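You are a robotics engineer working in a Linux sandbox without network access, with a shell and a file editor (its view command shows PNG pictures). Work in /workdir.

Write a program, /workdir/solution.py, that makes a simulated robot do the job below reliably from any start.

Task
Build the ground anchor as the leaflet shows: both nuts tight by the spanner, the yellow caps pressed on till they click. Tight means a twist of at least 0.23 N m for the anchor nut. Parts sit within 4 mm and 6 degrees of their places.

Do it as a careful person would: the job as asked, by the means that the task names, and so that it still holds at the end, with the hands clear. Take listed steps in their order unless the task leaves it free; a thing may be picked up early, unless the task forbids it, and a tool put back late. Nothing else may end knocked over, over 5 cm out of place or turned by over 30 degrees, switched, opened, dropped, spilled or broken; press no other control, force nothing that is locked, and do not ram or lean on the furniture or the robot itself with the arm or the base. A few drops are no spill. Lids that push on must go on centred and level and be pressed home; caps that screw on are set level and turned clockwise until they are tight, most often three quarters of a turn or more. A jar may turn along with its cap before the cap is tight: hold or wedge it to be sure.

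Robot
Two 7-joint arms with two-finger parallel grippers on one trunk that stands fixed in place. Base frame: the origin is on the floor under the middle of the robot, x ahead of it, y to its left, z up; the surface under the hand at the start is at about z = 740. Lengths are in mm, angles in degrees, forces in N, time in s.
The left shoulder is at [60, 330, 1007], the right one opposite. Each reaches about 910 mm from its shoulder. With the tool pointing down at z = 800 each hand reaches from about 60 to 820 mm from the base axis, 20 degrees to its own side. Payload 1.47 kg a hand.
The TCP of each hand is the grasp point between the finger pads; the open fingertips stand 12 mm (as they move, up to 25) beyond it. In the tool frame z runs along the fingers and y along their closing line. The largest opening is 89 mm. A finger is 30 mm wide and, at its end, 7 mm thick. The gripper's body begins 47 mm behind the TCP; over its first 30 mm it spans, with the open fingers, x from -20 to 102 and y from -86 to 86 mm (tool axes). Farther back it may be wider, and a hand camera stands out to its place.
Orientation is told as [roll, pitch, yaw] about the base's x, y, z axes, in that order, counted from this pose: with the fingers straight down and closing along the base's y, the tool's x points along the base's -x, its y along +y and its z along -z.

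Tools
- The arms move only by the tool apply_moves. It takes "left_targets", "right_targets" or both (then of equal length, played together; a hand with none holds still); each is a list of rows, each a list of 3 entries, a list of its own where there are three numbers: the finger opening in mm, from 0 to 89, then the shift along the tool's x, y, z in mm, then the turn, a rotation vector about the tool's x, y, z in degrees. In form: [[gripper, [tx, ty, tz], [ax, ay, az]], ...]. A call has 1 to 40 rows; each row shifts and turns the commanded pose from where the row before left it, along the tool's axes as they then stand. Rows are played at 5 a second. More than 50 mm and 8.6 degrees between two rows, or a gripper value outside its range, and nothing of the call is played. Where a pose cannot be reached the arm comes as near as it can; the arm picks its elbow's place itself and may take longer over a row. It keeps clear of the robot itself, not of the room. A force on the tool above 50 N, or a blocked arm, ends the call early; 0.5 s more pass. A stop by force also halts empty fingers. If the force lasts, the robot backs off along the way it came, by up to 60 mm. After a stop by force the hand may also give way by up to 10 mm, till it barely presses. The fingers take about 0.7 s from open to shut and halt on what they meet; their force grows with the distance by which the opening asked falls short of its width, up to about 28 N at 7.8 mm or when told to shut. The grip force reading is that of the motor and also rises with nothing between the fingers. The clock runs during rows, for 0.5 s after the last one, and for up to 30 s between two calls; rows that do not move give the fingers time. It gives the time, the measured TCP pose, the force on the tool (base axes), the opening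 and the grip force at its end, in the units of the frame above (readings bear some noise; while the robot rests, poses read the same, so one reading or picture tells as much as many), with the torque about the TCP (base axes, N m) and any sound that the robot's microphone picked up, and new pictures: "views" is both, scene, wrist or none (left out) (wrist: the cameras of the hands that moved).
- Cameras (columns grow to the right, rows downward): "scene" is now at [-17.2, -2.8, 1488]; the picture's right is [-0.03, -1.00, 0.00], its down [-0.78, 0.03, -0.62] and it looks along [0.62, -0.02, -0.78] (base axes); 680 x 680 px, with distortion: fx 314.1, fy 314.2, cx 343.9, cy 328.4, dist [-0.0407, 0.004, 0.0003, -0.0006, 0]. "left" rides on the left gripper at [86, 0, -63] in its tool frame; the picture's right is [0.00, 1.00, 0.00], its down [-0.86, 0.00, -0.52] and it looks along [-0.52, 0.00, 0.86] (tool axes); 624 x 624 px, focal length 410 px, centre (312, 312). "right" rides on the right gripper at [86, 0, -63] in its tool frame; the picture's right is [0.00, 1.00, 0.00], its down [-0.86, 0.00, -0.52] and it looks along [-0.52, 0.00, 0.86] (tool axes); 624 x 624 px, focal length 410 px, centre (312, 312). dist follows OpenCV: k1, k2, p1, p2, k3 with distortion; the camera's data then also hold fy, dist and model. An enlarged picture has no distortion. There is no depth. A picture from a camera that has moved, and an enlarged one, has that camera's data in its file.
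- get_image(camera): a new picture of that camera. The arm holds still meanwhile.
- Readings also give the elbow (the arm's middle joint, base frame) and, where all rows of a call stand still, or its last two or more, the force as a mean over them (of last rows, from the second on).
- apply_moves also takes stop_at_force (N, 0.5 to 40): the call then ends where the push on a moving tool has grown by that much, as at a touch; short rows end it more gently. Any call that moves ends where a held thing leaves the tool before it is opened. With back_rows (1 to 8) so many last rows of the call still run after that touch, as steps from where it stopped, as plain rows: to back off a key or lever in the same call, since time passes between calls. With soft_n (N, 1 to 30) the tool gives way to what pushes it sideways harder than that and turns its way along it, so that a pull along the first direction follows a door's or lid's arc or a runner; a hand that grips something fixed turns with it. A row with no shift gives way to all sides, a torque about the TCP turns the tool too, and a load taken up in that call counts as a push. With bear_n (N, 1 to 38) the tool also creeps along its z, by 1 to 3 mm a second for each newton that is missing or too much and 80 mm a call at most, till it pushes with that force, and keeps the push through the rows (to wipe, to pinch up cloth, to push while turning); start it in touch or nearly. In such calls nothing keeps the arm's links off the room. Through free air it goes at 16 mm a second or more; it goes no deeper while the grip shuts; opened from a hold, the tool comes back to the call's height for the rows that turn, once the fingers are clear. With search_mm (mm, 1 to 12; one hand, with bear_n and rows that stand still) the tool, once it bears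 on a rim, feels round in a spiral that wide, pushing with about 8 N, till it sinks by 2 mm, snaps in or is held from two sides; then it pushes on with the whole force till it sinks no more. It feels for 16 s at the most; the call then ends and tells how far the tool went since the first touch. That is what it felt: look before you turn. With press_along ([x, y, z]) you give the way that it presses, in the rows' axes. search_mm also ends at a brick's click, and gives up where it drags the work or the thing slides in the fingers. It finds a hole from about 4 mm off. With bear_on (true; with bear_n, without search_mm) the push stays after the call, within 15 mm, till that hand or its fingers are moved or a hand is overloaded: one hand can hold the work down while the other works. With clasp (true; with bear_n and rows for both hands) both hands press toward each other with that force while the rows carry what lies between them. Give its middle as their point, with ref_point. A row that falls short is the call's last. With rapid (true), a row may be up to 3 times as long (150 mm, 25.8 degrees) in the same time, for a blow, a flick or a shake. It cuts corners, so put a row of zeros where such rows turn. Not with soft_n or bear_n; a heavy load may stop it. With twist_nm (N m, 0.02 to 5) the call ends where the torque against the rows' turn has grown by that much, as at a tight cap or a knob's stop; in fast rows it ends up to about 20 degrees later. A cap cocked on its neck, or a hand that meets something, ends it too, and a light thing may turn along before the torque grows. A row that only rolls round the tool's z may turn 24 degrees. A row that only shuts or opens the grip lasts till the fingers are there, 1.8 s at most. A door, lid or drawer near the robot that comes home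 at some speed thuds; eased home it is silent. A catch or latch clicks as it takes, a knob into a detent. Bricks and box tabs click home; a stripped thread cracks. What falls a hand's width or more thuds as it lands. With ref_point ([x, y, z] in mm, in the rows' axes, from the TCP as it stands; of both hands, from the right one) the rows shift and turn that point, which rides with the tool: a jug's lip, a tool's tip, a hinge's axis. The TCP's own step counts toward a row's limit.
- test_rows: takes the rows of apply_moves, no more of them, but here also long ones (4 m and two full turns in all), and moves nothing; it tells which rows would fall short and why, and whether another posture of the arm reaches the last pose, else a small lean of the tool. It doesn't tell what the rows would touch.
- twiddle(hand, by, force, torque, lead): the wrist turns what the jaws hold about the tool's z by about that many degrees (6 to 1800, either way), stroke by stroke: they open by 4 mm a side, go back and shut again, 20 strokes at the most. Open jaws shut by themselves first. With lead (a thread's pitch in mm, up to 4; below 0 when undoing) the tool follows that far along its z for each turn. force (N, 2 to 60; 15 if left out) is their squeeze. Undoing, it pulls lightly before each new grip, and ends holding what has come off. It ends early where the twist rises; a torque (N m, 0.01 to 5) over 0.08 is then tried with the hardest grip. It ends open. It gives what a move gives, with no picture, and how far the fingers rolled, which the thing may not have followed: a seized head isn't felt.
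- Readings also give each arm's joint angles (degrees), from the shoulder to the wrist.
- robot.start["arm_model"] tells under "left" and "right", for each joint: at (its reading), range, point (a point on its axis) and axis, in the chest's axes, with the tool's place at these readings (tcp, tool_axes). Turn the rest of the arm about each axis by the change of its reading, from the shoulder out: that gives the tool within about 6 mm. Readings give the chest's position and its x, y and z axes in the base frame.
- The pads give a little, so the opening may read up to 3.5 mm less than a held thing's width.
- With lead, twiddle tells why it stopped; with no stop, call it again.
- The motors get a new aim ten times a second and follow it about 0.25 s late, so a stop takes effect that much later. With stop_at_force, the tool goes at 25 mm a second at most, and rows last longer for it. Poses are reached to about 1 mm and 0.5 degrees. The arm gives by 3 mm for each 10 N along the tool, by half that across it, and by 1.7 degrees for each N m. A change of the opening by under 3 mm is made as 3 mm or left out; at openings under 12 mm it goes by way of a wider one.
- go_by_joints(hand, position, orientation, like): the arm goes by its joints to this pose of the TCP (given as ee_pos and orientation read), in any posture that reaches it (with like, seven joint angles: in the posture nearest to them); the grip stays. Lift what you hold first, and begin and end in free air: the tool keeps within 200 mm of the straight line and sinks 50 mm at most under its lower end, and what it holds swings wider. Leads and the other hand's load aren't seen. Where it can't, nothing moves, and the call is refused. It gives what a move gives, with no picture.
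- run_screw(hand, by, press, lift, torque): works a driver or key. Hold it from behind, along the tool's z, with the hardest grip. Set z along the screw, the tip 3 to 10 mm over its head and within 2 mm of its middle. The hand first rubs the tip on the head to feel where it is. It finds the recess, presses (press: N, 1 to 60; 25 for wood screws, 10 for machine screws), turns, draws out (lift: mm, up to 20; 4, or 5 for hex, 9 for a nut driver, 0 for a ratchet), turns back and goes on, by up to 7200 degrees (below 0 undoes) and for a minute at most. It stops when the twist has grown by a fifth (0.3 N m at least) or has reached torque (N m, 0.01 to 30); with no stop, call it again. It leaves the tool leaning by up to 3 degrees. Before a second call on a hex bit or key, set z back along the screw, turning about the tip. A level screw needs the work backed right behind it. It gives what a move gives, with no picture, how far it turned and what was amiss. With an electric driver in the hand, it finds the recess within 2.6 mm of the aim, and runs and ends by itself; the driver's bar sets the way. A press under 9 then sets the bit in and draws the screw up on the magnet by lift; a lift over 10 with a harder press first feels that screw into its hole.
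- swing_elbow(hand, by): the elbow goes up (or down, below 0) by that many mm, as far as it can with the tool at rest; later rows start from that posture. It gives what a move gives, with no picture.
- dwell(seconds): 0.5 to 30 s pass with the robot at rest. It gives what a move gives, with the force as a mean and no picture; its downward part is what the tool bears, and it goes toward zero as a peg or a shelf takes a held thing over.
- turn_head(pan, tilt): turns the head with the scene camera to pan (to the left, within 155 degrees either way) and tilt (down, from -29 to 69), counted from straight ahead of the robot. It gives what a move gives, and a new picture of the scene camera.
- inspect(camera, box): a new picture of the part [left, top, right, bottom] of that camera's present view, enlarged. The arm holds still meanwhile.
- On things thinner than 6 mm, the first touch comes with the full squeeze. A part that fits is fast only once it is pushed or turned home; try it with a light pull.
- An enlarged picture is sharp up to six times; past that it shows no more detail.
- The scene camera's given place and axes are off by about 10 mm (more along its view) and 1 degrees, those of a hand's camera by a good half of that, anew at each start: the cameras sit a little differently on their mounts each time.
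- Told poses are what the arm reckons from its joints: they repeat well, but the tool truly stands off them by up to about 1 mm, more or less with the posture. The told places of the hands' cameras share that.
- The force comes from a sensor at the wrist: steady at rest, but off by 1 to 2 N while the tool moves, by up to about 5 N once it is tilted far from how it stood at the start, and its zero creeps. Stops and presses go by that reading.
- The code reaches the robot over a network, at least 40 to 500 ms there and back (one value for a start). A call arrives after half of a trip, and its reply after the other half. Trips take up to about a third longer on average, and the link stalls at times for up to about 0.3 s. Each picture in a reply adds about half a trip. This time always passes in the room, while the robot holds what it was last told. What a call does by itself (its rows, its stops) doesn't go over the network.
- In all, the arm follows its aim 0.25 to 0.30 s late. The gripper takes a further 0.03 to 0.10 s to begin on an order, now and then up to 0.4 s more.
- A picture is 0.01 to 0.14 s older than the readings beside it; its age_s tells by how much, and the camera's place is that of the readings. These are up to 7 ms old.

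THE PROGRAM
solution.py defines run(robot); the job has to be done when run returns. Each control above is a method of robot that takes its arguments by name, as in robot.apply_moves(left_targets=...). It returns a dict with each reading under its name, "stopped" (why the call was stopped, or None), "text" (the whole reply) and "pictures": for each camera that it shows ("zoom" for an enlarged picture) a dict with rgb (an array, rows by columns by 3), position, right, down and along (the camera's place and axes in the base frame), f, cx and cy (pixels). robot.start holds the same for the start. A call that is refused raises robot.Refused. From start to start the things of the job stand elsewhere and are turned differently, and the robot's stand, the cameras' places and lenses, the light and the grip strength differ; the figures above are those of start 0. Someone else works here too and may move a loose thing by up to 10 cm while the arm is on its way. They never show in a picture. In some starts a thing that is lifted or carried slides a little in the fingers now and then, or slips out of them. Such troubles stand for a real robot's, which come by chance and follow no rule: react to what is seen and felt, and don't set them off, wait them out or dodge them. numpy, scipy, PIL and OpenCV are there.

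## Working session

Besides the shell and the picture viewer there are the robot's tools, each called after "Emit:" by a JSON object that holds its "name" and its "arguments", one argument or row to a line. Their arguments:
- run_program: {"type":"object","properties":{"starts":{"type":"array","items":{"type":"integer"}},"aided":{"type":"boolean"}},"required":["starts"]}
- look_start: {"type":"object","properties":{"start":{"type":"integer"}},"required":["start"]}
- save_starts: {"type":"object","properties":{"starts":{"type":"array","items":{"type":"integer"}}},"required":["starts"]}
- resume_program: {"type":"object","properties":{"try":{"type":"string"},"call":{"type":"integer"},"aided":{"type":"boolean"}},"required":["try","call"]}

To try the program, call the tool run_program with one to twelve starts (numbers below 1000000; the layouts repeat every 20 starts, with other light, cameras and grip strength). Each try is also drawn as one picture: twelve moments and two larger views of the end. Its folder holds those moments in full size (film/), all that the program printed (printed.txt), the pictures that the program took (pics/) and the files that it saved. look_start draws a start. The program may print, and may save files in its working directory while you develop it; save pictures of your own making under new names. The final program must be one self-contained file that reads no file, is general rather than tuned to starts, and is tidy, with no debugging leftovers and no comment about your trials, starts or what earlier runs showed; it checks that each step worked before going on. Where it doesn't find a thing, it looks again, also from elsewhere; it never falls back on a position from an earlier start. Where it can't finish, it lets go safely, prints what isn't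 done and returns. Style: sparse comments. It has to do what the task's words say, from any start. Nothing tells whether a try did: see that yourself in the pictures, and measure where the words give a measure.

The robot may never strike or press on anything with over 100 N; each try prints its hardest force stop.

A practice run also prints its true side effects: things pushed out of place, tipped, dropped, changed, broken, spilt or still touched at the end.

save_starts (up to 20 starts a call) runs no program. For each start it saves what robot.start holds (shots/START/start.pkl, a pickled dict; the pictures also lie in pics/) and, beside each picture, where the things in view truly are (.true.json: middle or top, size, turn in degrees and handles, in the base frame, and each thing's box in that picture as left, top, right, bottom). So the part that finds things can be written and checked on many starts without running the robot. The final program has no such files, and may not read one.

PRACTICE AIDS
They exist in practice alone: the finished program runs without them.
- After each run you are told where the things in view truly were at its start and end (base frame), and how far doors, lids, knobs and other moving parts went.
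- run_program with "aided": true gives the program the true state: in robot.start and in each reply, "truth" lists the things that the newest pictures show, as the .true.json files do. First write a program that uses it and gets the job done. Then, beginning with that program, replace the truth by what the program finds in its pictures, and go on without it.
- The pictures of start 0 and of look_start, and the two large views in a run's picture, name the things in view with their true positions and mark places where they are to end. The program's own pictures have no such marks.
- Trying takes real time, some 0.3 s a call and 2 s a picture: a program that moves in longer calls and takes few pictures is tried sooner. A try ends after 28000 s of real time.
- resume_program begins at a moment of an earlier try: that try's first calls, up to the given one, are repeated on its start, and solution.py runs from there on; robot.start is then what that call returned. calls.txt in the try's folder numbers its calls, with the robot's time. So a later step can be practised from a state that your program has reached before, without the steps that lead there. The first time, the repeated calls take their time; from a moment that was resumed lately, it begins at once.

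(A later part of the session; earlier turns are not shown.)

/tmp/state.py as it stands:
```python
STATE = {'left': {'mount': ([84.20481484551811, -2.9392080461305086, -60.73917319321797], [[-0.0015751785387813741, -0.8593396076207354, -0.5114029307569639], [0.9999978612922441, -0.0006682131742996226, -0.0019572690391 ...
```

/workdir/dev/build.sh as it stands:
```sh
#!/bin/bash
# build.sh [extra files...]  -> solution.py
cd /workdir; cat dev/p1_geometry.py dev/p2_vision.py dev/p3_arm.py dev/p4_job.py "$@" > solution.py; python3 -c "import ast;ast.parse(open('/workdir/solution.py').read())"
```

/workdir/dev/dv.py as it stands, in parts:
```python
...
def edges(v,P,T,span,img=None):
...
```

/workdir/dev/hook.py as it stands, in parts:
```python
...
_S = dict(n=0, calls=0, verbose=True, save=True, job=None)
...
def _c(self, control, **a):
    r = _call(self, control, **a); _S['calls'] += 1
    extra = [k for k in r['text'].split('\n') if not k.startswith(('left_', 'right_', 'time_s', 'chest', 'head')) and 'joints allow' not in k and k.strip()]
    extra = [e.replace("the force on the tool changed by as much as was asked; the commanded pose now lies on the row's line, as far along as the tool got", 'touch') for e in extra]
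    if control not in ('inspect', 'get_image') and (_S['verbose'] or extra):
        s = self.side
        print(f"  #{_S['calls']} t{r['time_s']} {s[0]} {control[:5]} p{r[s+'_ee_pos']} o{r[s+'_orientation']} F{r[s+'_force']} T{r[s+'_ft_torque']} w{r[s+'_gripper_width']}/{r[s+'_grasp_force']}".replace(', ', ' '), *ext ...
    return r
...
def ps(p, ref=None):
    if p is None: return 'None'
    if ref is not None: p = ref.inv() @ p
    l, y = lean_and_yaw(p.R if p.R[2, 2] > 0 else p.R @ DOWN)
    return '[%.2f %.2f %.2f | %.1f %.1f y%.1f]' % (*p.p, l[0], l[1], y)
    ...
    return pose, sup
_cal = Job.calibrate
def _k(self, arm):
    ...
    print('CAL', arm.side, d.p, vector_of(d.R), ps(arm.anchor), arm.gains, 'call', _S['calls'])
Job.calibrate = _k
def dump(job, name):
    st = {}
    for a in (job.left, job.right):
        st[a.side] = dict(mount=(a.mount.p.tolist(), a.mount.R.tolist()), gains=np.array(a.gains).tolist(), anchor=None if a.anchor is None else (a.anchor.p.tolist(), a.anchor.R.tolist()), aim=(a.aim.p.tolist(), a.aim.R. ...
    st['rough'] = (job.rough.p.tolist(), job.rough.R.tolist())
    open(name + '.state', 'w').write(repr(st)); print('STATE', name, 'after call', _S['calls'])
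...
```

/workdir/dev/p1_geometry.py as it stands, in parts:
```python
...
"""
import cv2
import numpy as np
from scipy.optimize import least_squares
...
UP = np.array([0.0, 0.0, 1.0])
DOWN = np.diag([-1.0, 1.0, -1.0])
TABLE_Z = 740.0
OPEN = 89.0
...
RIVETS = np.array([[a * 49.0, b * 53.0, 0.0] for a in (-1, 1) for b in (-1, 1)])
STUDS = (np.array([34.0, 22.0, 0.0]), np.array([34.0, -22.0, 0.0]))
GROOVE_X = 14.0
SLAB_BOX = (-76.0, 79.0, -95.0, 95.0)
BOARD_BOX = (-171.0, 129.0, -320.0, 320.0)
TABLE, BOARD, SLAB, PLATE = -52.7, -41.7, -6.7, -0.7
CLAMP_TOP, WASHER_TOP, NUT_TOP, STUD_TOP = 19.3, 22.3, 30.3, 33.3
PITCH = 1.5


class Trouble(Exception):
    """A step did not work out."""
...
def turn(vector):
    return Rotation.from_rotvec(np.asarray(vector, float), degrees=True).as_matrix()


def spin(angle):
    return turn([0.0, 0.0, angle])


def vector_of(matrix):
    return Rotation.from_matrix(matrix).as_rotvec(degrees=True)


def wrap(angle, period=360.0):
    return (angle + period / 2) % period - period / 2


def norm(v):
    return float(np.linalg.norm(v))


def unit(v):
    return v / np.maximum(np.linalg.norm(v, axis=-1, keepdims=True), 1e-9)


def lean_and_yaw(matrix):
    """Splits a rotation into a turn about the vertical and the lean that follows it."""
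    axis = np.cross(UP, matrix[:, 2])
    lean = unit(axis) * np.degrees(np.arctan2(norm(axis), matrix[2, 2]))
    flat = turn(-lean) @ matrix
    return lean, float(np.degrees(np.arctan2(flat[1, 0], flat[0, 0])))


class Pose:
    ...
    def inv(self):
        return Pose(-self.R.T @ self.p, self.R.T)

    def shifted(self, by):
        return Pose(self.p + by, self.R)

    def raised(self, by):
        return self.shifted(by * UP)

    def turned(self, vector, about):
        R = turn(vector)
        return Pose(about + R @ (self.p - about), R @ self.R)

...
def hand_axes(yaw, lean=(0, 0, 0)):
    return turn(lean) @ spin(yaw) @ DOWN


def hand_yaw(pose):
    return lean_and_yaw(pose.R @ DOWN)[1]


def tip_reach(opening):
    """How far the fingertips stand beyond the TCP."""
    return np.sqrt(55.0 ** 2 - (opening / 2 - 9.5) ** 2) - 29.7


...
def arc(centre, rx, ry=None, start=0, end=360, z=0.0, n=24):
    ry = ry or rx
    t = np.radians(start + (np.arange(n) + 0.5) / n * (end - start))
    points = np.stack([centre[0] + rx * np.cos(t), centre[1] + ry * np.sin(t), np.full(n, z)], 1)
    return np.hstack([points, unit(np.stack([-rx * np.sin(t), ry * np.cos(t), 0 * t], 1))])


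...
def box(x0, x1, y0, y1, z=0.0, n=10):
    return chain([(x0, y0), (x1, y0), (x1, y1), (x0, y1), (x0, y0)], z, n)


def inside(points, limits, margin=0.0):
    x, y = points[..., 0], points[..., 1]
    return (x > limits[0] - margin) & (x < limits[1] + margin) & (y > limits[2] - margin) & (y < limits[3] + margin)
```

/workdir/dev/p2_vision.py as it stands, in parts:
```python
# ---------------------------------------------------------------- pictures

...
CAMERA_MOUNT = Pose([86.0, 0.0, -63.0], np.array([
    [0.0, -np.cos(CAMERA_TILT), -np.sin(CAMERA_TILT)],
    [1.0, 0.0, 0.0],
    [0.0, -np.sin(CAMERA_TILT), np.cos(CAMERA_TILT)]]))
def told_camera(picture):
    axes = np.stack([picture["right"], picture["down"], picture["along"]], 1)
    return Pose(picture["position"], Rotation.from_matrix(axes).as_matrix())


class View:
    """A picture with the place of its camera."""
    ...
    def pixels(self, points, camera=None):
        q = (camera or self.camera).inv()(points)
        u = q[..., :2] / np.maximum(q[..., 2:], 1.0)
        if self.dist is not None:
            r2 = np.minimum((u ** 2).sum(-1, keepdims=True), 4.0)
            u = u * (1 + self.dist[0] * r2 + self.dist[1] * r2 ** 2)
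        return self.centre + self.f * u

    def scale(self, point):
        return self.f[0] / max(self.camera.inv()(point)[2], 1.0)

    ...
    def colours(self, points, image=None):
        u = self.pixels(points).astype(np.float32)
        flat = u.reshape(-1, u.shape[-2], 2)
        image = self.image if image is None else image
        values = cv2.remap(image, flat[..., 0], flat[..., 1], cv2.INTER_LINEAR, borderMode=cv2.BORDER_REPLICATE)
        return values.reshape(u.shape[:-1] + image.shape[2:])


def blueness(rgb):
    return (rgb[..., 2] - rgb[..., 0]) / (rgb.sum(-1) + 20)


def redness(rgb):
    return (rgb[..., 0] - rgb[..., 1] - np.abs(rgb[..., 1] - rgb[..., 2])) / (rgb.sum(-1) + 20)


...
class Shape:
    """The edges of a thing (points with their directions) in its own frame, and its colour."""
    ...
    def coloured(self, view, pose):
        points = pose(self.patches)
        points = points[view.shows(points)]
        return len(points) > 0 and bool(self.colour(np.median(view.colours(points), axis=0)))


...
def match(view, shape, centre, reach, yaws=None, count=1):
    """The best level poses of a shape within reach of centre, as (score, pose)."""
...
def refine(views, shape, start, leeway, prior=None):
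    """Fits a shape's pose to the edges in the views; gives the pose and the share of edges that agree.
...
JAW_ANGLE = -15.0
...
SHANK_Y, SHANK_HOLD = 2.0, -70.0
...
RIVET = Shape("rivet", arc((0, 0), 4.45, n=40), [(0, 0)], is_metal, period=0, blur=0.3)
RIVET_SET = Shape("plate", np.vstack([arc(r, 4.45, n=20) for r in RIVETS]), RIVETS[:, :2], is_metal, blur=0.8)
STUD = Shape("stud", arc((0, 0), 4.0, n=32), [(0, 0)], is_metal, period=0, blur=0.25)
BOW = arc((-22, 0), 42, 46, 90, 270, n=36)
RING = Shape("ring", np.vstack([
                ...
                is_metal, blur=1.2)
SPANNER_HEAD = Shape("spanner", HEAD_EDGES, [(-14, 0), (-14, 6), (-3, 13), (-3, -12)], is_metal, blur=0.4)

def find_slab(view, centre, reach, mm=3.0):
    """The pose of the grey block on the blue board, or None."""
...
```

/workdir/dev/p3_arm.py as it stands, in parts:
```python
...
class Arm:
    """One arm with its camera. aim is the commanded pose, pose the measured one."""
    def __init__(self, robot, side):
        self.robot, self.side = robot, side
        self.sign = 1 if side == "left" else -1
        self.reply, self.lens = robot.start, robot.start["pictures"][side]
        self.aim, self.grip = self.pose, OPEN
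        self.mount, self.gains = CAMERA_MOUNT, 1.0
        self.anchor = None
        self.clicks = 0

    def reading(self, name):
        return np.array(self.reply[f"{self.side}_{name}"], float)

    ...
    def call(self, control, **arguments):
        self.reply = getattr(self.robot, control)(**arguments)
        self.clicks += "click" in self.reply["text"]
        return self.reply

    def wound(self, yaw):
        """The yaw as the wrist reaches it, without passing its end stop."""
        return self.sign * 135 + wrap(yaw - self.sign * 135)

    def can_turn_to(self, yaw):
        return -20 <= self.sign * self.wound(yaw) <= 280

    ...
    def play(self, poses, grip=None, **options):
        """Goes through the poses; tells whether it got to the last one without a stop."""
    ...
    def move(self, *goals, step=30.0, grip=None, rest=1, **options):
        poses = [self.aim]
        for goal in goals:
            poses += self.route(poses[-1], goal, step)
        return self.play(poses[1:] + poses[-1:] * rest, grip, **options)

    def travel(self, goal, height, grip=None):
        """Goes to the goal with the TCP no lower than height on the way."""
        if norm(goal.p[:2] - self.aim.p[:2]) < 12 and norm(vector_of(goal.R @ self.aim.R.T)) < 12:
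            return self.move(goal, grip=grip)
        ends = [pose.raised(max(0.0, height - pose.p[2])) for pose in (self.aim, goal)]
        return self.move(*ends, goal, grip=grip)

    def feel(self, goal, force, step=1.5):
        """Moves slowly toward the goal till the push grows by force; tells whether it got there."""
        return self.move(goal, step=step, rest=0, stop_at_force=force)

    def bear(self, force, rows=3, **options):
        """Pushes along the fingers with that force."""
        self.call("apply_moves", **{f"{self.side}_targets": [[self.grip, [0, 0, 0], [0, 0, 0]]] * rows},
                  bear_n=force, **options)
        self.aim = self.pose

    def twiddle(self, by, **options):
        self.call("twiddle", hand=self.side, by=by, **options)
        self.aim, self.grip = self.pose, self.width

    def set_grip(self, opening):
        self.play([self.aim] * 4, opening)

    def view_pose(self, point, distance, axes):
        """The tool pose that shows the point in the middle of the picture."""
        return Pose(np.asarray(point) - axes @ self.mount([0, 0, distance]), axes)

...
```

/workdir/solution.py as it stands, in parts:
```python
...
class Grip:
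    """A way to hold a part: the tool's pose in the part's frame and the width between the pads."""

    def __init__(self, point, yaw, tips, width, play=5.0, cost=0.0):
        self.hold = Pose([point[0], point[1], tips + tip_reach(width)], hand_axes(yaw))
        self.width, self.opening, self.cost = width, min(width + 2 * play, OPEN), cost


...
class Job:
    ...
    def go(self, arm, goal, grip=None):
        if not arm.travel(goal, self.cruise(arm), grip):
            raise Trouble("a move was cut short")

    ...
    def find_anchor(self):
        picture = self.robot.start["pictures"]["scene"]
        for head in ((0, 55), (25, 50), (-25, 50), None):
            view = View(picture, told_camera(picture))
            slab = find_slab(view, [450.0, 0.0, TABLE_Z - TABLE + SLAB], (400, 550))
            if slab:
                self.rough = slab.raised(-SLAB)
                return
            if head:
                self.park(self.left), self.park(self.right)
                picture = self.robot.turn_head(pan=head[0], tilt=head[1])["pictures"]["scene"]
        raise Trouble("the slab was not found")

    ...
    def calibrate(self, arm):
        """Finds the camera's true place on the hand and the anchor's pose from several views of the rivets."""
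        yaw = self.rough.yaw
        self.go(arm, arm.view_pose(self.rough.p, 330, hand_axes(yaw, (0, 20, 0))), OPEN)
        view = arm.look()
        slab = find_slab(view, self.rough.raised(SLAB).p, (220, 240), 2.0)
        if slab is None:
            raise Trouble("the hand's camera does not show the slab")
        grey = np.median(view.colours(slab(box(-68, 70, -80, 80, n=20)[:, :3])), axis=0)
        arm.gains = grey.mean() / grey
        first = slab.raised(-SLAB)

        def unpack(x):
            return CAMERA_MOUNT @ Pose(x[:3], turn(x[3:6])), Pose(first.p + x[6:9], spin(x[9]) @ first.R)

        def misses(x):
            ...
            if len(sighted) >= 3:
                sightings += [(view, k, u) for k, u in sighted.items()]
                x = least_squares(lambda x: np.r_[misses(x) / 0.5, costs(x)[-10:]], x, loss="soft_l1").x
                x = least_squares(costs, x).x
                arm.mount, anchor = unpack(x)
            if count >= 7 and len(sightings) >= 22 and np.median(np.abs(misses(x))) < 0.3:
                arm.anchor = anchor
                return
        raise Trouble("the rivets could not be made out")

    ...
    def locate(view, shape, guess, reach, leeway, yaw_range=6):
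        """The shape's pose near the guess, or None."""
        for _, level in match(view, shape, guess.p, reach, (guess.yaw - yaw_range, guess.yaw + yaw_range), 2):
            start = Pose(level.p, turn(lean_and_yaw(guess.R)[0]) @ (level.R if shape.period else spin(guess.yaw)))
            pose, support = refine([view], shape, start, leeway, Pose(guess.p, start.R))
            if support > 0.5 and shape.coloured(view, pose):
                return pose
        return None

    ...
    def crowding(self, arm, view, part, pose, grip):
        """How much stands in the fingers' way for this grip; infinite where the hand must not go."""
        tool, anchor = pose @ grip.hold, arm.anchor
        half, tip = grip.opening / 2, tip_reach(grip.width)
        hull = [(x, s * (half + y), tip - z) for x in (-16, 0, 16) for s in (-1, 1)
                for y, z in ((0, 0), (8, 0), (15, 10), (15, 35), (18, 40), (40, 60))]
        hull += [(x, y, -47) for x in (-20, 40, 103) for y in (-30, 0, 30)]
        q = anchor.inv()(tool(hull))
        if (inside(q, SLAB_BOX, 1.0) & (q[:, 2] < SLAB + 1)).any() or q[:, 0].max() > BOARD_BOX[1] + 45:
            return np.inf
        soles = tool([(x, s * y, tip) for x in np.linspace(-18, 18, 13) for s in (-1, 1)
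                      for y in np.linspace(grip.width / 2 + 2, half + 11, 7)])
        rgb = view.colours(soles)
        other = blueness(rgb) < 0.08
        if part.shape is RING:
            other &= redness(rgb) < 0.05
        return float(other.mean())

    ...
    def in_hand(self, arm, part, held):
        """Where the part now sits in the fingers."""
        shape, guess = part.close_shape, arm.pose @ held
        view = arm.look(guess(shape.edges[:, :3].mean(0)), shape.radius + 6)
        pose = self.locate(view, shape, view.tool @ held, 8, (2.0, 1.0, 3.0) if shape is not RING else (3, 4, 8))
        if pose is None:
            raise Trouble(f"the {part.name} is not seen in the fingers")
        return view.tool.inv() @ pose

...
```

View /tmp/m.png

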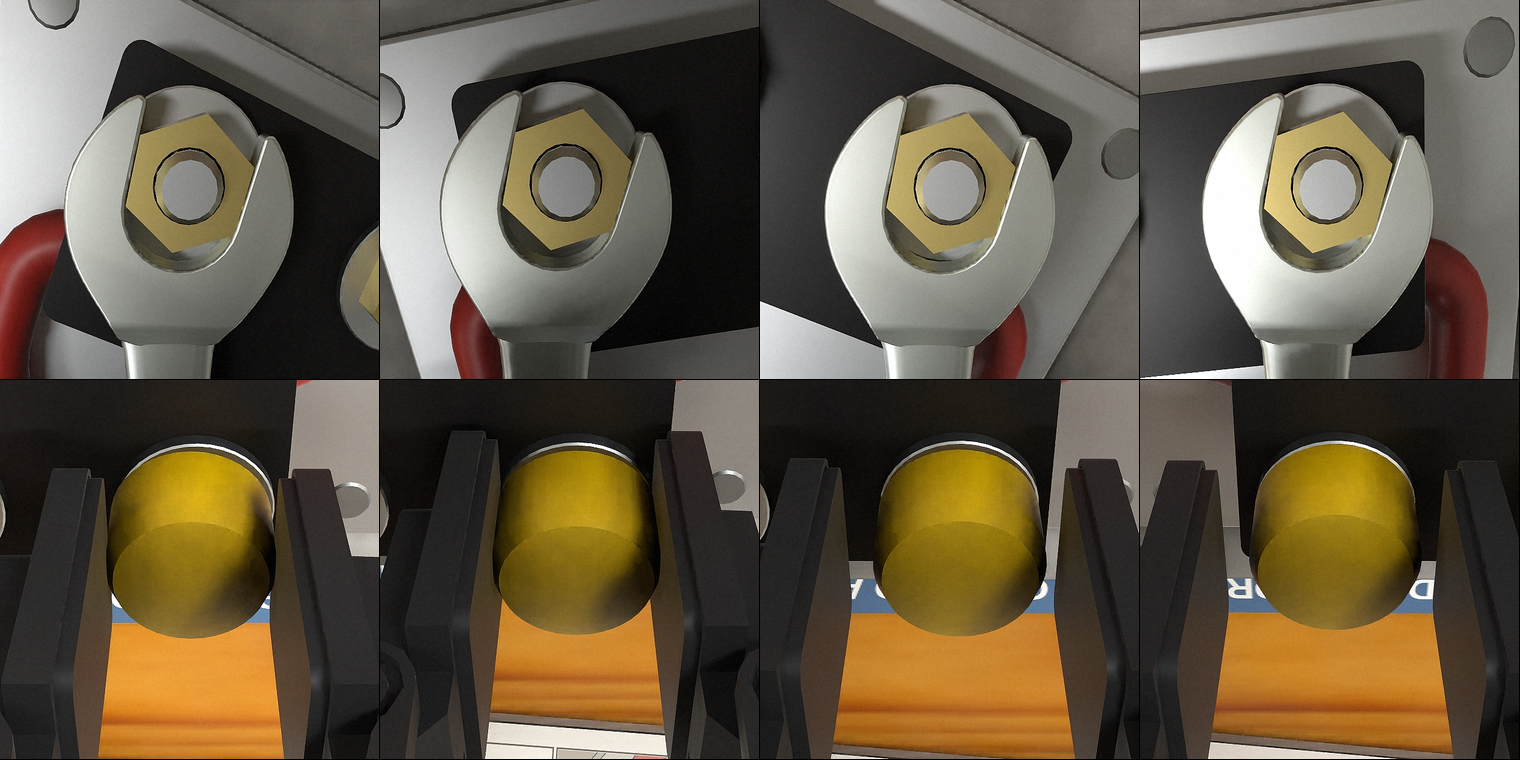

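```bash
cd /workdir; cp -r dev /tmp/dev_bak1; python3 - <<'E'
s=open('dev/p1_geometry.py').read()
s=s.replace('''CLAMP_TOP, WASHER_TOP, NUT_TOP, STUD_TOP = 19.3, 22.3, 30.3, 33.3
PITCH = 1.5
''','''CLAMP_TOP, WASHER_TOP, NUT_TOP, STUD_TOP, CAP_TOP = 19.3, 22.3, 30.3, 33.3, 39.0
BLOCKS = [(BOARD_BOX, BOARD), (SLAB_BOX, SLAB), ((-58, 58, -62, 62), PLATE), ((21, 47.5, -38, 38), 5.3),
          ((1.5, 7.5, -30, 30), 5.3), ((29, 39, 17, 27), STUD_TOP), ((29, 39, -27, -17), STUD_TOP)]
PITCH = 1.5
FINGER_TWIST, TIGHT_TWIST = 0.06, 0.45
''')
open('dev/p1_geometry.py','w').write(s)
s=open('dev/p2_vision.py').read()
s=s.replace('''STUD = Shape("stud", arc((0, 0), 4.0, n=32), [(0, 0)], is_metal, period=0, blur=0.25)
''','''STUD_PAIR = Shape("studs", np.vstack([arc((0, y), r, z=z, n=28) for y in (-22, 22) for r, z in ((4, 0), (5, -1))]),
                  [(0, -22), (0, 22)], is_metal, period=180, blur=0.25)
''')
open('dev/p2_vision.py','w').write(s)
s=open('dev/p3_arm.py').read()
s=s.replace('''        self.anchor = None
        self.clicks = 0
''','''        self.anchor = None
        self.part, self.held, self.origin = None, None, None
        self.clicks = 0
''')
s=s.replace('''        self.reply = getattr(self.robot, control)(**arguments)
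        self.clicks += "click" in self.reply["text"]
        return self.reply
''','''        try:
            self.reply = getattr(self.robot, control)(**arguments)
        except self.robot.Refused as refusal:
            raise Trouble(f"{control} was refused: {refusal}") from refusal
        self.clicks += bool(re.search(r"heard:.*(snap|click)", self.reply["text"]))
        return self.reply
''')
s=s.replace('''        self.aim, self.grip = self.pose, self.width
''','''        self.aim, self.grip = self.pose, self.width
        return bool(self.reply["stopped"])
''')
open('dev/p3_arm.py','w').write(s)
s=open('dev/p1_geometry.py').read()
s=s.replace("import cv2\n","import re\n\nimport cv2\n")
open('dev/p1_geometry.py','w').write(s)
E
cat > dev/p4_job.py <<'E'
# ---------------------------------------------------------------- parts

class Grip:
    """A way to hold a part: the tool's pose in the part's frame and the width between the pads."""

    def __init__(self, point, yaw, tips, width, play=5.0, cost=0.0):
        self.hold = Pose([point[0], point[1], tips + tip_reach(width)], hand_axes(yaw))
        self.width, self.opening, self.cost = width, min(width + 2 * play, OPEN), cost


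class Part:
    """height: of its frame over a flat surface; rest: the same over the board as it lies ready."""

    def __init__(self, shape, height, rest, side, grips, leeway=(8.0, 4.0, 1.0), close_shape=None):
        self.shape, self.height, self.rest, self.side = shape, height, rest, side
        self.grips, self.leeway, self.name = grips, leeway, shape.name
        self.close_shape = close_shape or shape
        self.round = shape.period != 360

    def blocks(self, place):
        points, tube = place(self.shape.edges[:, :3]), self.shape.tube
        groups = points[:, None] if tube else [points]
        return [((g[:, 0].min() - tube, g[:, 0].max() + tube, g[:, 1].min() - tube, g[:, 1].max() + tube),
                 place.p[2] + tube) for g in groups]


def bow_grips():
    for point in arc((-22, 0), 42, 46, 115, 245, n=13):
        yaw = np.degrees(np.arctan2(point[4], point[3]))
        for flip in (0, 180):
            yield Grip(point, yaw + flip, -4.0, 13.5, play=7.0, cost=abs(point[1]) / 400)


def round_grips(step, tips, width):
    return [Grip((0, 0), yaw, tips, width) for yaw in range(0, 360, step)]


RING = Part(RING_SHAPE, 6.0, 10.0, 1, list(bow_grips()), leeway=(8.0, 5.0, 8.0))
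CLAMP = Part(CLAMP_SHAPE, 14.0, 14.0, 1,
             [Grip((-9.5, 0), yaw, -7.0, 47.0, play=4.0) for yaw in (90, 270)]
             + [Grip((-9.5, 0), yaw, -6.0, 76.0, play=4.0, cost=0.05) for yaw in (0, 180)])
WASHER = Part(WASHER_SHAPE, 3.0, 11.0, -1, round_grips(15, -6.0, 26.0))
NUT = Part(NUT_SHAPE, 8.0, 14.0, -1, round_grips(60, -6.5, 17.0))
CAP = Part(CAP_SHAPE, 16.2, 16.2, -1, round_grips(15, -10.0, 26.0))
SPANNER = Part(SPANNER_SHAPE, 7.0, 17.0, 0, [Grip((SHANK_HOLD, SHANK_Y), 180, -8.5, 13.5)], close_shape=HEAD_SHAPE)


def locate(view, shape, guess, reach, leeway, yaw_range=6):
    """The shape's pose near the guess, or None."""
    for _, level in match(view, shape, guess.p, reach, (guess.yaw - yaw_range, guess.yaw + yaw_range), 2):
        start = Pose(level.p, turn(lean_and_yaw(guess.R)[0]) @ (level.R if shape.period else spin(guess.yaw)))
        pose, support = refine([view], shape, start, leeway, Pose(guess.p, start.R))
        if support > 0.5 and shape.coloured(view, pose):
            return pose
    return None


# ---------------------------------------------------------------- the workplace

class Bench:
    """Getting about, finding the anchor, and finding, taking and putting down the parts."""

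    def __init__(self, robot):
        self.robot = robot
        self.left, self.right = Arm(robot, "left"), Arm(robot, "right")
        self.rough = None
        self.blocks, self.fitted = list(BLOCKS), []

    def ground(self, points, margin=0.0):
        """The height of what stands fast under the points, all in the anchor's frame."""
        heights = np.full(np.shape(points)[:-1], TABLE)
        for limits, top in self.blocks:
            heights = np.maximum(heights, np.where(inside(points, limits, margin), top, TABLE))
        return heights

    def go(self, arm, goal, grip=None):
        cruise = (arm.anchor or self.rough).p[2] + STUD_TOP + 55
        if not arm.travel(goal, cruise, grip):
            raise Trouble("a move was cut short")

    def park(self, arm):
        height = self.rough.p[2] + 230 if self.rough else arm.aim.p[2]
        y = (self.rough.p[1] if self.rough else 0.0) * 0.5 + arm.sign * 400
        arm.travel(Pose([330.0, y, height], hand_axes(0)), height - 80)

    def use(self, arm):
        other = self.right if arm is self.left else self.left
        if self.rough is None:
            self.find_anchor()
        if abs(other.aim.p[1] - self.rough.p[1]) < 330:
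            self.park(other)
        if arm.anchor is None:
            self.calibrate(arm)

    # ---- the anchor

    def find_anchor(self):
        picture = self.robot.start["pictures"]["scene"]
        for head in ((0, 55), (25, 50), (-25, 50), None):
            view = View(picture, told_camera(picture))
            slab = find_slab(view, [450.0, 0.0, TABLE_Z - TABLE + SLAB], (400, 550))
            if slab:
                self.rough = slab.raised(-SLAB)
                return
            if head:
                self.park(self.left)
                self.park(self.right)
                picture = self.robot.turn_head(pan=head[0], tilt=head[1])["pictures"]["scene"]
        raise Trouble("the slab was not found")

    def survey(self, arm):
        """A wide view of the slab from the hand, and the anchor's rough pose in it."""
        near = arm.anchor or self.rough
        for lean in ((0, 20, 0), (12, 14, 0), (-12, 14, 0)):
            self.go(arm, arm.view_pose(near.p, 330, hand_axes(near.yaw, lean)))
            view = arm.look()
            slab = find_slab(view, near.raised(SLAB).p, (220, 240), 2.0)
            if slab:
                return view, slab.raised(-SLAB)
        raise Trouble("the hand's camera does not show the slab")

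    @staticmethod
    def sight_rivets(view, anchor, reach, yaw_range):
        """The poses of the rivet heads that can be made out, by their numbers."""
        found = match(view, RIVET_SET, anchor.p, reach, (anchor.yaw - yaw_range, anchor.yaw + yaw_range))
        sighted = {}
        for k, point in enumerate(found[0][1](RIVETS) if found else ()):
            for score, start in match(view, RIVET, point, 3.5):
                pose, support = refine([view], RIVET, start, (3.0, 0.01, 0.01))
                if score > 0.25 and support > 0.5:
                    sighted[k] = pose.p
        return sighted

    def calibrate(self, arm):
        """Finds the camera's true place on the hand and the anchor's pose from several views of the rivets."""
        view, first = self.survey(arm)
        grey = np.median(view.colours(first(box(-68, 70, -80, 80, SLAB, n=20)[:, :3])), axis=0)
        arm.gains = arm.gains * grey.mean() / grey
        sigma = np.array([6, 6, 6, 0.7, 0.7, 0.7, 20, 20, 8, 8])

        def unpack(x):
            return CAMERA_MOUNT @ Pose(x[:3], turn(x[3:6])), Pose(first.p + x[6:9], spin(x[9]) @ first.R)

        def misses(x):
            mount, anchor = unpack(x)
            return np.concatenate([(view.pixels(anchor(RIVETS[k]), view.tool @ mount) - u) / view.scale(anchor.p)
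                                   for view, k, u in sightings])

        x, sightings, anchor = np.zeros(10), [], first
        views = [(0, (0, 20, 0), 280, 0), (0, (0, 20, 0), 280, 110), (0, (0, 20, 0), 280, -110),
                 (0, (0, 0, 0), 175, 0), (0, (20, 0, 0), 210, 0), (0, (-20, 0, 0), 210, 0), (0, (0, 24, 0), 190, 0),
                 (90, (0, 0, 0), 190, 0), (180, (0, 0, 0), 210, 0), (135, (0, 0, 0), 260, 0),
                 (45, (0, 10, 0), 230, 0), (0, (0, -10, 0), 230, 0)]
        for count, (about, lean, distance, aside) in enumerate(views, 1):
            axes = hand_axes(first.yaw + arm.sign * about, lean)
            self.go(arm, arm.view_pose(anchor([0, aside, 0]), distance, axes), OPEN)
            view = arm.look(anchor.p, 80)
            sighted = self.sight_rivets(view, anchor, 14 if sightings else 22, 2 if sightings else 8)
            if len(sighted) >= 3:
                sightings += [(view, k, view.pixels(point)) for k, point in sighted.items()]
                x = least_squares(lambda x: np.r_[misses(x) / 0.6, x / sigma], x, loss="soft_l1").x
                arm.mount, anchor = unpack(x)
            if count >= 9 and len(sightings) >= 26 and np.median(np.abs(misses(x))) < 0.4:
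                arm.anchor = anchor
                return
        raise Trouble("the rivets could not be made out")

    def find_again(self, arm):
        """Finds the anchor anew by its rivets, in case it has been moved."""
        rough = self.survey(arm)[1]
        for about in (0, 90, 180):
            axes = hand_axes(rough.yaw + arm.sign * about)
            self.go(arm, arm.view_pose(rough.p, 230, axes).shifted(-50 * axes[:, 0]))
            sighted = self.sight_rivets(arm.look(rough.p, 80), rough, 14, 8)
            if len(sighted) >= 3:
                seen, model = np.array(list(sighted.values())), RIVETS[list(sighted)]
                R = spin(Pose(R=Rotation.align_vectors(seen - seen.mean(0), model - model.mean(0))[0].as_matrix()).yaw)
                arm.anchor = Pose(seen.mean(0) - R @ model.mean(0), R)
                return
        raise Trouble("the rivets could not be made out")

    def see(self, arm, part, place, leeway, reach=5, yaw_range=8):
        """Looks for the part at its place on the anchor, from other sides if need be; gives its pose or None."""
        guess = arm.anchor @ place
        for about in (0, 70, 140):
            axes = hand_axes(arm.anchor.yaw + arm.sign * about)
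            middle = guess(part.shape.edges[:, :3].mean(0))
            self.go(arm, arm.view_pose(middle, 140 + 1.5 * part.shape.radius, axes), max(arm.grip, 60))
            view = arm.look(middle, part.shape.radius + reach + 3)
            pose = locate(view, part.shape, guess, reach, leeway, 30 if part.round else yaw_range)
            if pose:
                return pose
        return None

    # ---- finding and taking parts

    def candidates(self, arm, part):
        """Looks over the workplace, the likelier spots first, and yields the poses of what may be the part."""
        side = part.side or -1
        board, table = [BOARD + part.rest], [TABLE + part.height]
        spots = [(0, 205 * side, board), (-100, 0, board)][::1 if part.side else -1]
        spots += [(0, 0, [PLATE + part.height, CLAMP_TOP + part.height, board[0]]), (-20, -205 * side, board),
                  (-110, 205 * side, table), (60, 205 * side, table), (-20, 400 * side, table)]
        for x, y, levels in spots:
            centre = arm.anchor([x, y, BOARD])
            self.go(arm, arm.view_pose(centre, 340, hand_axes(arm.anchor.yaw, (0, 22, 0))), OPEN)
            view = arm.look(centre, 135)
            for level in levels:
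                for score, start in match(view, part.shape, arm.anchor([x, y, level]), 150, count=5):
                    if score > 0.25 and part.shape.coloured(view, start):
                        pose, support = refine([view], part.shape, start, (5.0, *part.leeway[1:]))
                        if support > 0.4 and self.lies_free(part, arm.anchor.inv() @ pose):
                            yield view, pose

    def lies_free(self, part, local):
        under = self.ground(local(part.shape.edges[:, :3])).max()
        built_in = any(other is part and norm((place.p - local.p)[:2]) < 12 for other, place in self.fitted)
        return not built_in and -30 < local.p[2] - part.height - under < 30

    def crowding(self, arm, view, part, pose, grip):
        """How much stands in the fingers' way for this grip; infinite where the hand must not go."""
        tool, half, tip = pose @ grip.hold, grip.opening / 2, tip_reach(grip.width)
        hull = [(x, s * (half + y), tip - z) for x in np.linspace(-15, 15, 7) for s in (-1, 1)
                for y, z in ((-3, 0), (2, 0), (7, 0), (14, 10), (14, 35), (18, 40), (40, 60))]
        hull += [(x, y, -47) for x in (-20, 40, 103) for y in (-30, 0, 30)]
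        q = arm.anchor.inv()(tool(hull))
        q[:, 2] += max(0.0, (arm.anchor.inv() @ pose).p[2] - part.height - q[:, 2].min())
        if (self.ground(q, 1.0) > q[:, 2] + 2.5).any() or q[:, 0].max() > BOARD_BOX[1] + 45:
            return np.inf
        soles = tool([(x, s * y, tip) for x in np.linspace(-18, 18, 13) for s in (-1, 1)
                      for y in np.linspace(grip.width / 2 + 2, half + 11, 7)])
        rgb = view.colours(soles)
        other = blueness(rgb) < 0.08
        if part is RING:
            other &= redness(rgb) < 0.05
        return float(other.mean())

    def choose_grip(self, arm, view, part, pose, place):
        best = np.inf, None
        for grip in part.grips:
            yaws = [hand_yaw(at @ grip.hold) for at in ([pose, arm.anchor @ place] if place else [pose])]
            if all(arm.can_turn_to(yaw) for yaw in yaws):
                cost = grip.cost + abs(arm.wound(yaws[0])) / 3000 + self.crowding(arm, view, part, pose, grip)
                best = min(best, (cost, grip), key=lambda option: option[0])
        return best[1]

    def take(self, arm, part, place=None):
        """Picks the part up, with a grip that also suits the place where it is to go."""
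        if arm.part is part:
            return
        failed = []
        for _ in range(5):
            for view, pose in self.candidates(arm, part):
                if sum(norm(pose.p - point) < 10 for point in failed) >= 2:
                    continue
                grip = self.choose_grip(arm, view, part, pose, place)
                if grip:
                    if self.grasp(arm, part, pose, grip, view):
                        return
                    failed.append(pose.p)
                    break
            else:
                break
        raise Trouble(f"no {part.name} could be picked up")

    def grasp(self, arm, part, pose, grip, overview):
        shape = part.close_shape
        self.go(arm, (pose @ grip.hold).raised(26), grip.opening)
        view = arm.look(pose(shape.edges[:, :3].mean(0)), shape.radius + 9)
        near = locate(view, shape, pose, 8, part.leeway)
        if near is None:
            return False
        if part in (RING, SPANNER) and norm(near.p - pose.p) < 5:
            near = refine([view, overview], part.shape, near, part.leeway)[0]
        goal = near @ grip.hold
        arm.move(goal.raised(14))
        arm.feel(goal, 4, step=3)
        floor = near.p[2] - part.height + tip_reach(grip.width)
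        if arm.pose.p[2] < max(goal.p[2], floor) + 1.8:
            arm.set_grip(grip.width - 10)
            if -4.5 < arm.width - grip.width < 3:
                arm.part, arm.held, arm.origin = part, arm.pose.inv() @ near, near
                arm.rise(14)
                return True
            arm.set_grip(grip.opening)
        arm.rise(30)
        return False

    def in_hand(self, arm, view=None):
        """Looks how the part now sits in the fingers; tells how far it has slid."""
        part, shape = arm.part, arm.part.close_shape
        view = view or arm.look((arm.pose @ arm.held)(shape.edges[:, :3].mean(0)), shape.radius + 8)
        leeway = {RING: (3.0, 4.0, 8.0), SPANNER: (3.0, 1.0, 0.7)}.get(part, (2.0, 1.0, 3.0))
        pose = locate(view, shape, view.tool @ arm.held, 8, leeway)
        if pose is None:
            raise Trouble(f"the {part.name} is not seen in the fingers")
        before, arm.held = arm.held, view.tool.inv() @ pose
        return norm(arm.held.p - before.p)

    @staticmethod
    def let_go(arm):
        arm.set_grip(arm.width + 8)
        arm.part = None
        arm.rise(30)

    def put_back(self, arm):
        """Sets what the hand holds down where it was taken from."""
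        self.go(arm, arm.origin.raised(16) @ arm.held.inv())
        try:
            self.in_hand(arm)
        except Trouble:
            pass
        goal = arm.origin @ arm.held.inv()
        arm.move(goal.raised(10))
        arm.feel(goal.raised(-3), 2.5)
        self.let_go(arm)

    def free_hand(self, arm):
        """After a mishap: lifts the hand clear and puts back what it still holds."""
        arm.aim = arm.pose
        if arm.part and arm.reading("grasp_force") < 8:
            arm.part = None
        arm.rise(30)
        if arm.part:
            self.put_back(arm)


E
cat > dev/p5_steps.py <<'E'
# ---------------------------------------------------------------- the job

class Job(Bench):
    def __init__(self, robot):
        super().__init__(robot)
        left, right = self.left, self.right
        self.steps = [("the ring laid in its groove", left, self.lay_ring), ("the clamp put on", left, self.lay_clamp)]
        for text, action in (("washer put on", self.lay_washer), ("nut run down", self.run_nut),
                             ("nut tightened", self.tighten), ("cap pressed on", self.press_cap)):
            self.steps += [(f"the {side} {text}", right, partial(action, stud=stud))
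                           for side, stud in zip(("left", "right"), STUDS)]
        self.steps.insert(8, ("the spanner put back", right, self.return_spanner))

    def build(self):
        """Works through the steps. Each looks at its own result; after a miss it first looks what is there."""
        while self.steps:
            name, arm, action = self.steps[0]
            for attempt in range(6):
                try:
                    self.use(arm)
                    action(arm, again=attempt > 0)
                    break
                except Trouble as trouble:
                    print(f"{name}: {trouble}")
                    self.clear(arm)
            else:
                return
            self.steps.pop(0)

    def clear(self, arm):
        for _ in range(3):
            try:
                return self.free_hand(arm)
            except Trouble as trouble:
                print(f"freeing the {arm.side} hand: {trouble}")

    # ---- bringing parts to the anchor

    def sight(self, arm, shape, place, view):
        """Corrects the anchor's pose by a mark on it; tells whether the mark was where it belongs."""
        guess = arm.anchor @ place
        pose = locate(view, shape, guess, 4, (2.0, 0.7, 0.05), 3 if shape is STUD_PAIR else 30)
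        if pose:
            R = spin(pose.yaw) if shape is STUD_PAIR else arm.anchor.R
            arm.anchor = Pose(pose.p - R @ place.p, R)
        return pose

    def bring(self, arm, place, hover):
        """Carries the held part to just over its place, by the studs or the nut as they are seen from there."""
        def goal(height):
            return (arm.anchor @ place).raised(height) @ arm.held.inv()

        shape, mark = STUD_PAIR, Pose([STUDS[0][0], 0, STUD_TOP])
        if arm.part is CAP:
            shape, mark = NUT_SHAPE, Pose([*place.p[:2], NUT_TOP])
        for extra in (0, 25, 0, 25):
            stand = goal(hover + 12)
            front = arm.held(arm.part.shape.edges[:, :3])[:, 0].max() + arm.part.shape.tube
            rear = (stand.inv() @ arm.anchor @ mark)(shape.edges[:, :3])[:, 0].min()
            self.go(arm, stand.shifted((rear - max(front, 15) + 5 - extra) * unit(stand.R[:, 0] * [1, 1, 0])))
            if self.sight(arm, shape, mark, arm.look(arm.anchor(mark.p), shape.radius + 6)):
                break
            if extra:
                self.find_again(arm)
        self.in_hand(arm)
        for _ in range(3):
            if Pose(R=goal(hover).R @ DOWN).tilt > 14:
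                raise Trouble(f"the {arm.part.name} sits askew in the fingers")
            arm.move(goal(hover + 6), goal(hover))
            if self.in_hand(arm) < 0.4:
                break
        return goal(0)

    def set_on(self, arm, part, place, hover, on, stop=-1.5, yaw=0):
        """Fetches a part and lowers it till it bears, less than on above its place; it stays in the fingers."""
        self.take(arm, part, None if part.round else place)
        if part.round:
            place = Pose(place.p, spin(yaw + (Pose(R=DOWN) @ arm.held).yaw))
        for _ in range(2):
            goal = self.bring(arm, place, hover)
            arm.feel(goal.raised(stop), 5)
            if arm.pose.p[2] - goal.p[2] > on and part is not RING:
                arm.bear(8, search_mm=3)
            if arm.pose.p[2] - goal.p[2] < on:
                return
            arm.rise(hover)
        raise Trouble(f"the {part.name} did not go on")

    def built(self, part, place):
        self.fitted.append((part, place))
        self.blocks += part.blocks(place)

    def sits(self, arm, part, place, shift, angle):
        pose = self.see(arm, part, place, (3.0, 3.0, 4.0))
        if pose is None:
            return False
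        off = (arm.anchor @ place).inv() @ pose
        return norm(off.p) < shift and (off.tilt if part.round else norm(vector_of(off.R))) < angle

    def lay(self, arm, again, part, place, shift, **how):
        if not (again and self.sits(arm, part, place, shift, 4)):
            self.set_on(arm, part, place, **how)
            self.let_go(arm)
            if not self.sits(arm, part, place, shift, 4):
                raise Trouble(f"the {part.name} does not sit in its place")
        self.built(part, place)

    def lay_ring(self, arm, again):
        self.lay(arm, again, RING, Pose([GROOVE_X, 0, PLATE + 6]), 2.8, hover=38, on=4)

    def lay_clamp(self, arm, again):
        self.lay(arm, again, CLAMP, Pose([STUDS[0][0], 0, CLAMP_TOP]), 2.2, hover=32, on=4)

    def lay_washer(self, arm, again, stud):
        self.lay(arm, again, WASHER, Pose(stud + WASHER_TOP * UP), 2.2, hover=18, on=10, stop=4)

    # ---- nuts

    def run_nut(self, arm, again, stud):
        place = Pose(stud + NUT_TOP * UP)
        nut = again and self.see(arm, NUT, place.raised(4), (2.0, 6.0, 3.0))
        if nut and norm((nut.p - arm.anchor(stud))[:2]) < 3:
            self.go(arm, self.nut_grip(arm, nut).raised(16), 27)
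            arm.feel(self.nut_grip(arm, nut), 4)
        else:
            self.set_on(arm, NUT, place, hover=15, on=10.2, stop=7)
            arm.bear(5)
            arm.part = None
        above = 9.5
        for _ in range(7):
            stopped = arm.twiddle(720, lead=PITCH, torque=FINGER_TWIST)
            guess = Pose(arm.anchor(place.raised(max(above - 3, 0)).p), spin(hand_yaw(arm.pose)))
            nut = locate(arm.look(guess.p, 20), NUT_SHAPE, guess, 6, (2.0, 4.0, 1.0), 30)
            if nut is None:
                arm.rise(30)
                nut = self.see(arm, NUT, place.raised(max(above - 3, 0)), (2.0, 4.0, 1.0))
                if nut is None:
                    raise Trouble("the nut is not on its stud")
                self.go(arm, self.nut_grip(arm, nut).raised(16), 27)
            above = nut.p[2] - arm.anchor(place.p)[2]
            if stopped and above < 1.3:
                arm.rise(30)
                return self.built(NUT, place)
            arm.move(arm.aim.raised(2), rest=0)
            arm.feel(self.nut_grip(arm, nut), 4)
        raise Trouble("the nut did not run down")

    @staticmethod
    def nut_grip(arm, nut):
        yaw = hand_yaw(arm.aim)
        return Pose(nut.p + (tip_reach(17) - 6) * UP, hand_axes(yaw + wrap(nut.yaw - yaw, 60)))

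    def tighten(self, arm, again, stud):
        """Slides the spanner onto the nut and pulls it round clockwise, taking a new bite where the swing ends."""
        self.take(arm, SPANNER)
        middle, end = (25, -50) if stud[1] > 0 else (40, -38)
        for _ in range(4):
            nut, rest = self.engage(arm, Pose(stud + NUT_TOP * UP), middle)

            def twist():
                force, torque = arm.reading("force") - rest[0], arm.reading("ft_torque") - rest[1]
                return torque[2] + np.cross(arm.pose.p - nut.p, force)[2] / 1000

            def swing(angle):
                along = (arm.pose @ arm.held).R[:, 0]
                relief = np.clip(0.1 * (arm.reading("force") - rest[0]) @ along, -1, 1) * along
                return arm.move(arm.aim.turned(angle * UP, nut.p).shifted(relief), rest=2)

            most = 0.0
            while most < TIGHT_TWIST and (arm.anchor.inv() @ arm.pose @ arm.held).yaw > end and swing(-2.5):
                most = max(most, twist())
            for _ in range(6):
                swing(0.8)
                if twist() < 0.08:
                    break
            swing(1.0)
            engaged = self.on_nut(arm, nut)
            self.disengage(arm, twist)
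            if most >= TIGHT_TWIST and engaged:
                return
        raise Trouble("the nut did not come tight")

    def engage(self, arm, place, middle):
        """Slides the jaw over the nut's flats; gives the nut's pose and the sensor's readings in free air."""
        def goal(back, lift=0.0):
            yaw = arm.anchor.yaw + middle
            yaw += wrap(nut.yaw - JAW_ANGLE - yaw, 60) if nut else 0
            point = arm.anchor(place.p) - back * spin(yaw + JAW_ANGLE)[:, 0]
            return Pose(point + (0.4 + lift) * UP, spin(yaw)) @ arm.held.inv()

        def look():
            view = arm.look((arm.anchor(place.p) + arm.pose(arm.held.p)) / 2, 36)
            self.in_hand(arm, view)
            return self.sight(arm, NUT_SHAPE, place, view)

        for _ in range(4):
            nut = None
            self.go(arm, goal(26, 16))
            nut = look()
            if nut is None:
                self.find_again(arm)
                middle += 7
                continue
            middle = (arm.anchor.inv() @ goal(26) @ arm.held).yaw
            self.go(arm, goal(26, 16))
            if arm.feel(goal(26), 3, step=3):
                nut = look() or nut
                arm.move(goal(22), rest=3)
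                rest = arm.reading("force"), arm.reading("ft_torque")
                arm.feel(goal(4.5), 10)
                if norm((arm.pose(arm.held.p) - nut.p)[:2]) < 6.5:
                    return nut, rest
                arm.feel(goal(24), 15, step=3)
            arm.rise(16)
        raise Trouble("the spanner did not go onto the nut")

    @staticmethod
    def on_nut(arm, nut):
        """Whether the nut is seen between the jaws."""
        view = arm.look(nut.p, 26)
        head = locate(view, HEAD_SHAPE, view.tool @ arm.held, 5, (3.0, 1.0, 0.7))
        return norm(((head or view.tool @ arm.held).p - nut.p)[:2]) < 8

    @staticmethod
    def disengage(arm, twist):
        head = arm.pose @ arm.held
        out = -spin(head.yaw + JAW_ANGLE)[:, 0]
        for _ in range(6):
            left = 16 - (arm.pose(arm.held.p) - head.p) @ out
            if left < 1 or arm.feel(arm.aim.shifted(left * out), 10, step=2):
                break
            arm.move(arm.aim.turned((0.7 if twist() > -0.04 else -0.7) * UP, arm.pose(arm.held.p)), rest=2)
        arm.rise(16)

    def return_spanner(self, arm, again):
        if again:
            self.take(arm, SPANNER)
        origin = arm.origin
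        self.put_back(arm)
        lying = arm.anchor.inv() @ origin
        view = arm.look(origin.p, 30)
        if locate(view, HEAD_SHAPE, origin, 8, (5.0, 4.0, 2.0)) is None:
            raise Trouble("the spanner does not lie where it was")

    # ---- caps

    def press_cap(self, arm, again, stud):
        place = Pose(stud + CAP_TOP * UP)
        if not again:
            arm.clicks = 0
        cap = again and self.see(arm, CAP, place, (2.0, 2.0, 4.0))
        if not cap:
            self.set_on(arm, CAP, place, hover=15, on=4, yaw=-90)
            arm.bear(8)
            self.let_go(arm)
        top = Pose(arm.anchor(place.p) + (1 + tip_reach(0)) * UP, hand_axes(arm.anchor.yaw - 90))
        if not arm.clicks:
            self.go(arm, top.raised(12), 0)
            arm.set_grip(0)
            arm.feel(top.raised(-3), 4)
            rest = arm.reading("force")
            for _ in range(14):
                force = arm.reading("force") - rest
                if arm.clicks or force[2] > 41:
                    break
                push = np.r_[np.clip(0.15 * force[:2], -0.8, 0.8), -1.5]
                arm.play([arm.aim.shifted(push)] * 3)
            arm.rise(30)
        if not self.sits(arm, CAP, place, 2.5, 5):
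            raise Trouble("the cap does not sit on its nut")
        if not arm.clicks:
            raise Trouble("the cap did not click")
        self.built(CAP, place)


def run(robot):
    job = Job(robot)
    try:
        job.build()
    finally:
        for arm in (job.left, job.right):
            if arm.part:
                job.clear(arm)
            job.park(arm)
    for name, _, _ in job.steps:
        print(f"not done: {name}")
E
python3 - <<'E'
import re
s=open('/workdir/dev/p2_vision.py').read()
for n in ('RING','CLAMP','WASHER','NUT','CAP','SPANNER'):
    s=re.sub(rf'^{n} = Shape',f'{n}_SHAPE = Shape',s,flags=re.M)
s=s.replace('SPANNER_HEAD = Shape','HEAD_SHAPE = Shape')
open('/workdir/dev/p2_vision.py','w').write(s)
s=open('/workdir/dev/p1_geometry.py').read()
s=s.replace("import re\n","import re\nfrom functools import partial\n")
open('/workdir/dev/p1_geometry.py','w').write(s)
s=open('/workdir/dev/p3_arm.py').read()
s=s.replace('''    def feel(''','''    def rise(self, by):
        return self.move(self.aim.raised(by), step=8, rest=0)

    def feel(''')
open('/workdir/dev/p3_arm.py','w').write(s)
E
sed -i 's#dev/p4_job.py "#dev/p4_job.py dev/p5_steps.py "#' dev/build.sh
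python3 - <<'E'
s=open('/workdir/dev/hook.py').read()
s=s[:s.index('def dump(')]
s=s.replace("_cal = Job.calibrate","_cal = Bench.calibrate").replace("Job.calibrate = _k","Bench.calibrate = _k")
s+='''def _P(p): return None if p is None else (p.p.tolist(), p.R.tolist())
def _U(p): return None if p is None else Pose(*p)
_PARTS = {p.name: p for p in (RING, CLAMP, WASHER, NUT, CAP, SPANNER)}
def dump(job, name):
    st = {}
    for a in (job.left, job.right):
        st[a.side] = dict(mount=_P(a.mount), gains=np.array(a.gains).tolist(), anchor=_P(a.anchor), aim=_P(a.aim), grip=a.grip, part=a.part and a.part.name, held=_P(a.held), origin=_P(a.origin))
    st.update(rough=_P(job.rough), left_steps=len(job.steps), fitted=[(p.name, _P(q)) for p, q in job.fitted], call=_S['calls'])
    open(name + '.state', 'w').write(repr(st))
def restore(job, st):
    for a in (job.left, job.right):
        s = st[a.side]; a.mount = _U(s['mount']); a.gains = np.array(s['gains']); a.anchor = _U(s['anchor']); a.aim = _U(s['aim']); a.grip = s['grip']
        a.part = _PARTS.get(s['part']); a.held = _U(s['held']); a.origin = _U(s['origin'])
    job.rough = _U(st['rough']); job.steps = job.steps[len(job.steps) - st['left_steps']:]
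    for n, q in st['fitted']: job.built(_PARTS[n], _U(q))
class _Proxy:
    def __init__(s, robot):
        s._r = robot; s.Refused = robot.Refused
        s.start = dict(robot.dwell(seconds=0.5)); s.start['pictures'] = {c: robot.get_image(camera=c)['pictures'][c] for c in ('left', 'right')}
    def __getattr__(s, k): return getattr(s._r, k)
def resumed(robot, st):
    j = Job(_Proxy(robot)); restore(j, st); _S['calls'] = st['call'] + 3; _S['job'] = j
    return j
_use = Bench.use
_T0 = _time.time()
def _u(self, arm):
    _use(self, arm); n = 11 - len(self.steps); _S['job'] = self
    k = _S.setdefault('tries', {}).setdefault(n, 0); _S['tries'][n] += 1
    print(f'STEP {n}.{k} {self.steps[0][0]} call {_S["calls"]} t {arm.reply["time_s"]} real {_time.time() - _T0:.0f} cpu {_time.process_time():.0f}'); dump(self, f's{n}_{k}')
Bench.use = _u
_sight = Job.sight
def _si(self, arm, shape, place, view):
    old = arm.anchor; p = _sight(self, arm, shape, place, view)
    print('  SIGHT', shape.name, p and ps(Pose(arm.anchor(place.p), arm.anchor.R), old @ Pose(place.p))); return p
Job.sight = _si
_see = Bench.see
def _se(self, arm, part, place, *a, **k):
    p = _see(self, arm, part, place, *a, **k); print('  SEE', part.name, ps(p, arm.anchor @ place)); return p
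Bench.see = _se
_ih = Bench.in_hand
def _i(self, arm, view=None):
    r = _ih(self, arm, view)
    if r > 0.6: print('  SLID %.2f' % r, ps(Pose(R=DOWN) @ arm.held))
    return r
Bench.in_hand = _i
_br = Job.bring
def _b(self, arm, place, hover):
    g = _br(self, arm, place, hover); print('  GOAL', ps(g)); return g
Job.bring = _b
_run = run
def run(robot):
    if 'STATE' not in globals(): _run(robot)
    else:
        j = resumed(robot, STATE); j.build(); [j.park(a) for a in (j.left, j.right)]
    print('END left', [s[0] for s in _S['job'].steps], 'real %.0f cpu %.0f' % (_time.time() - _T0, _time.process_time()))
'''
open('/workdir/dev/hook.py','w').write(s)
E
cat > dev/mk.sh <<'E'
#!/bin/bash
# mk.sh [statefile|-] [test.py] -> solution.py with hook, STATE and test
cd /workdir
if [ -n "$1" ] && [ "$1" != "-" ]; then echo "STATE = $(cat $1)" > /tmp/state.py; grep -o "'call': [0-9]*" $1; else echo "" > /tmp/state.py; fi
dev/build.sh dev/hook.py /tmp/state.py $2
E
dev/mk.sh; python3 -m pyflakes solution.py 2>&1 | head
```

```text
python3.13: No module named pyflakes
```

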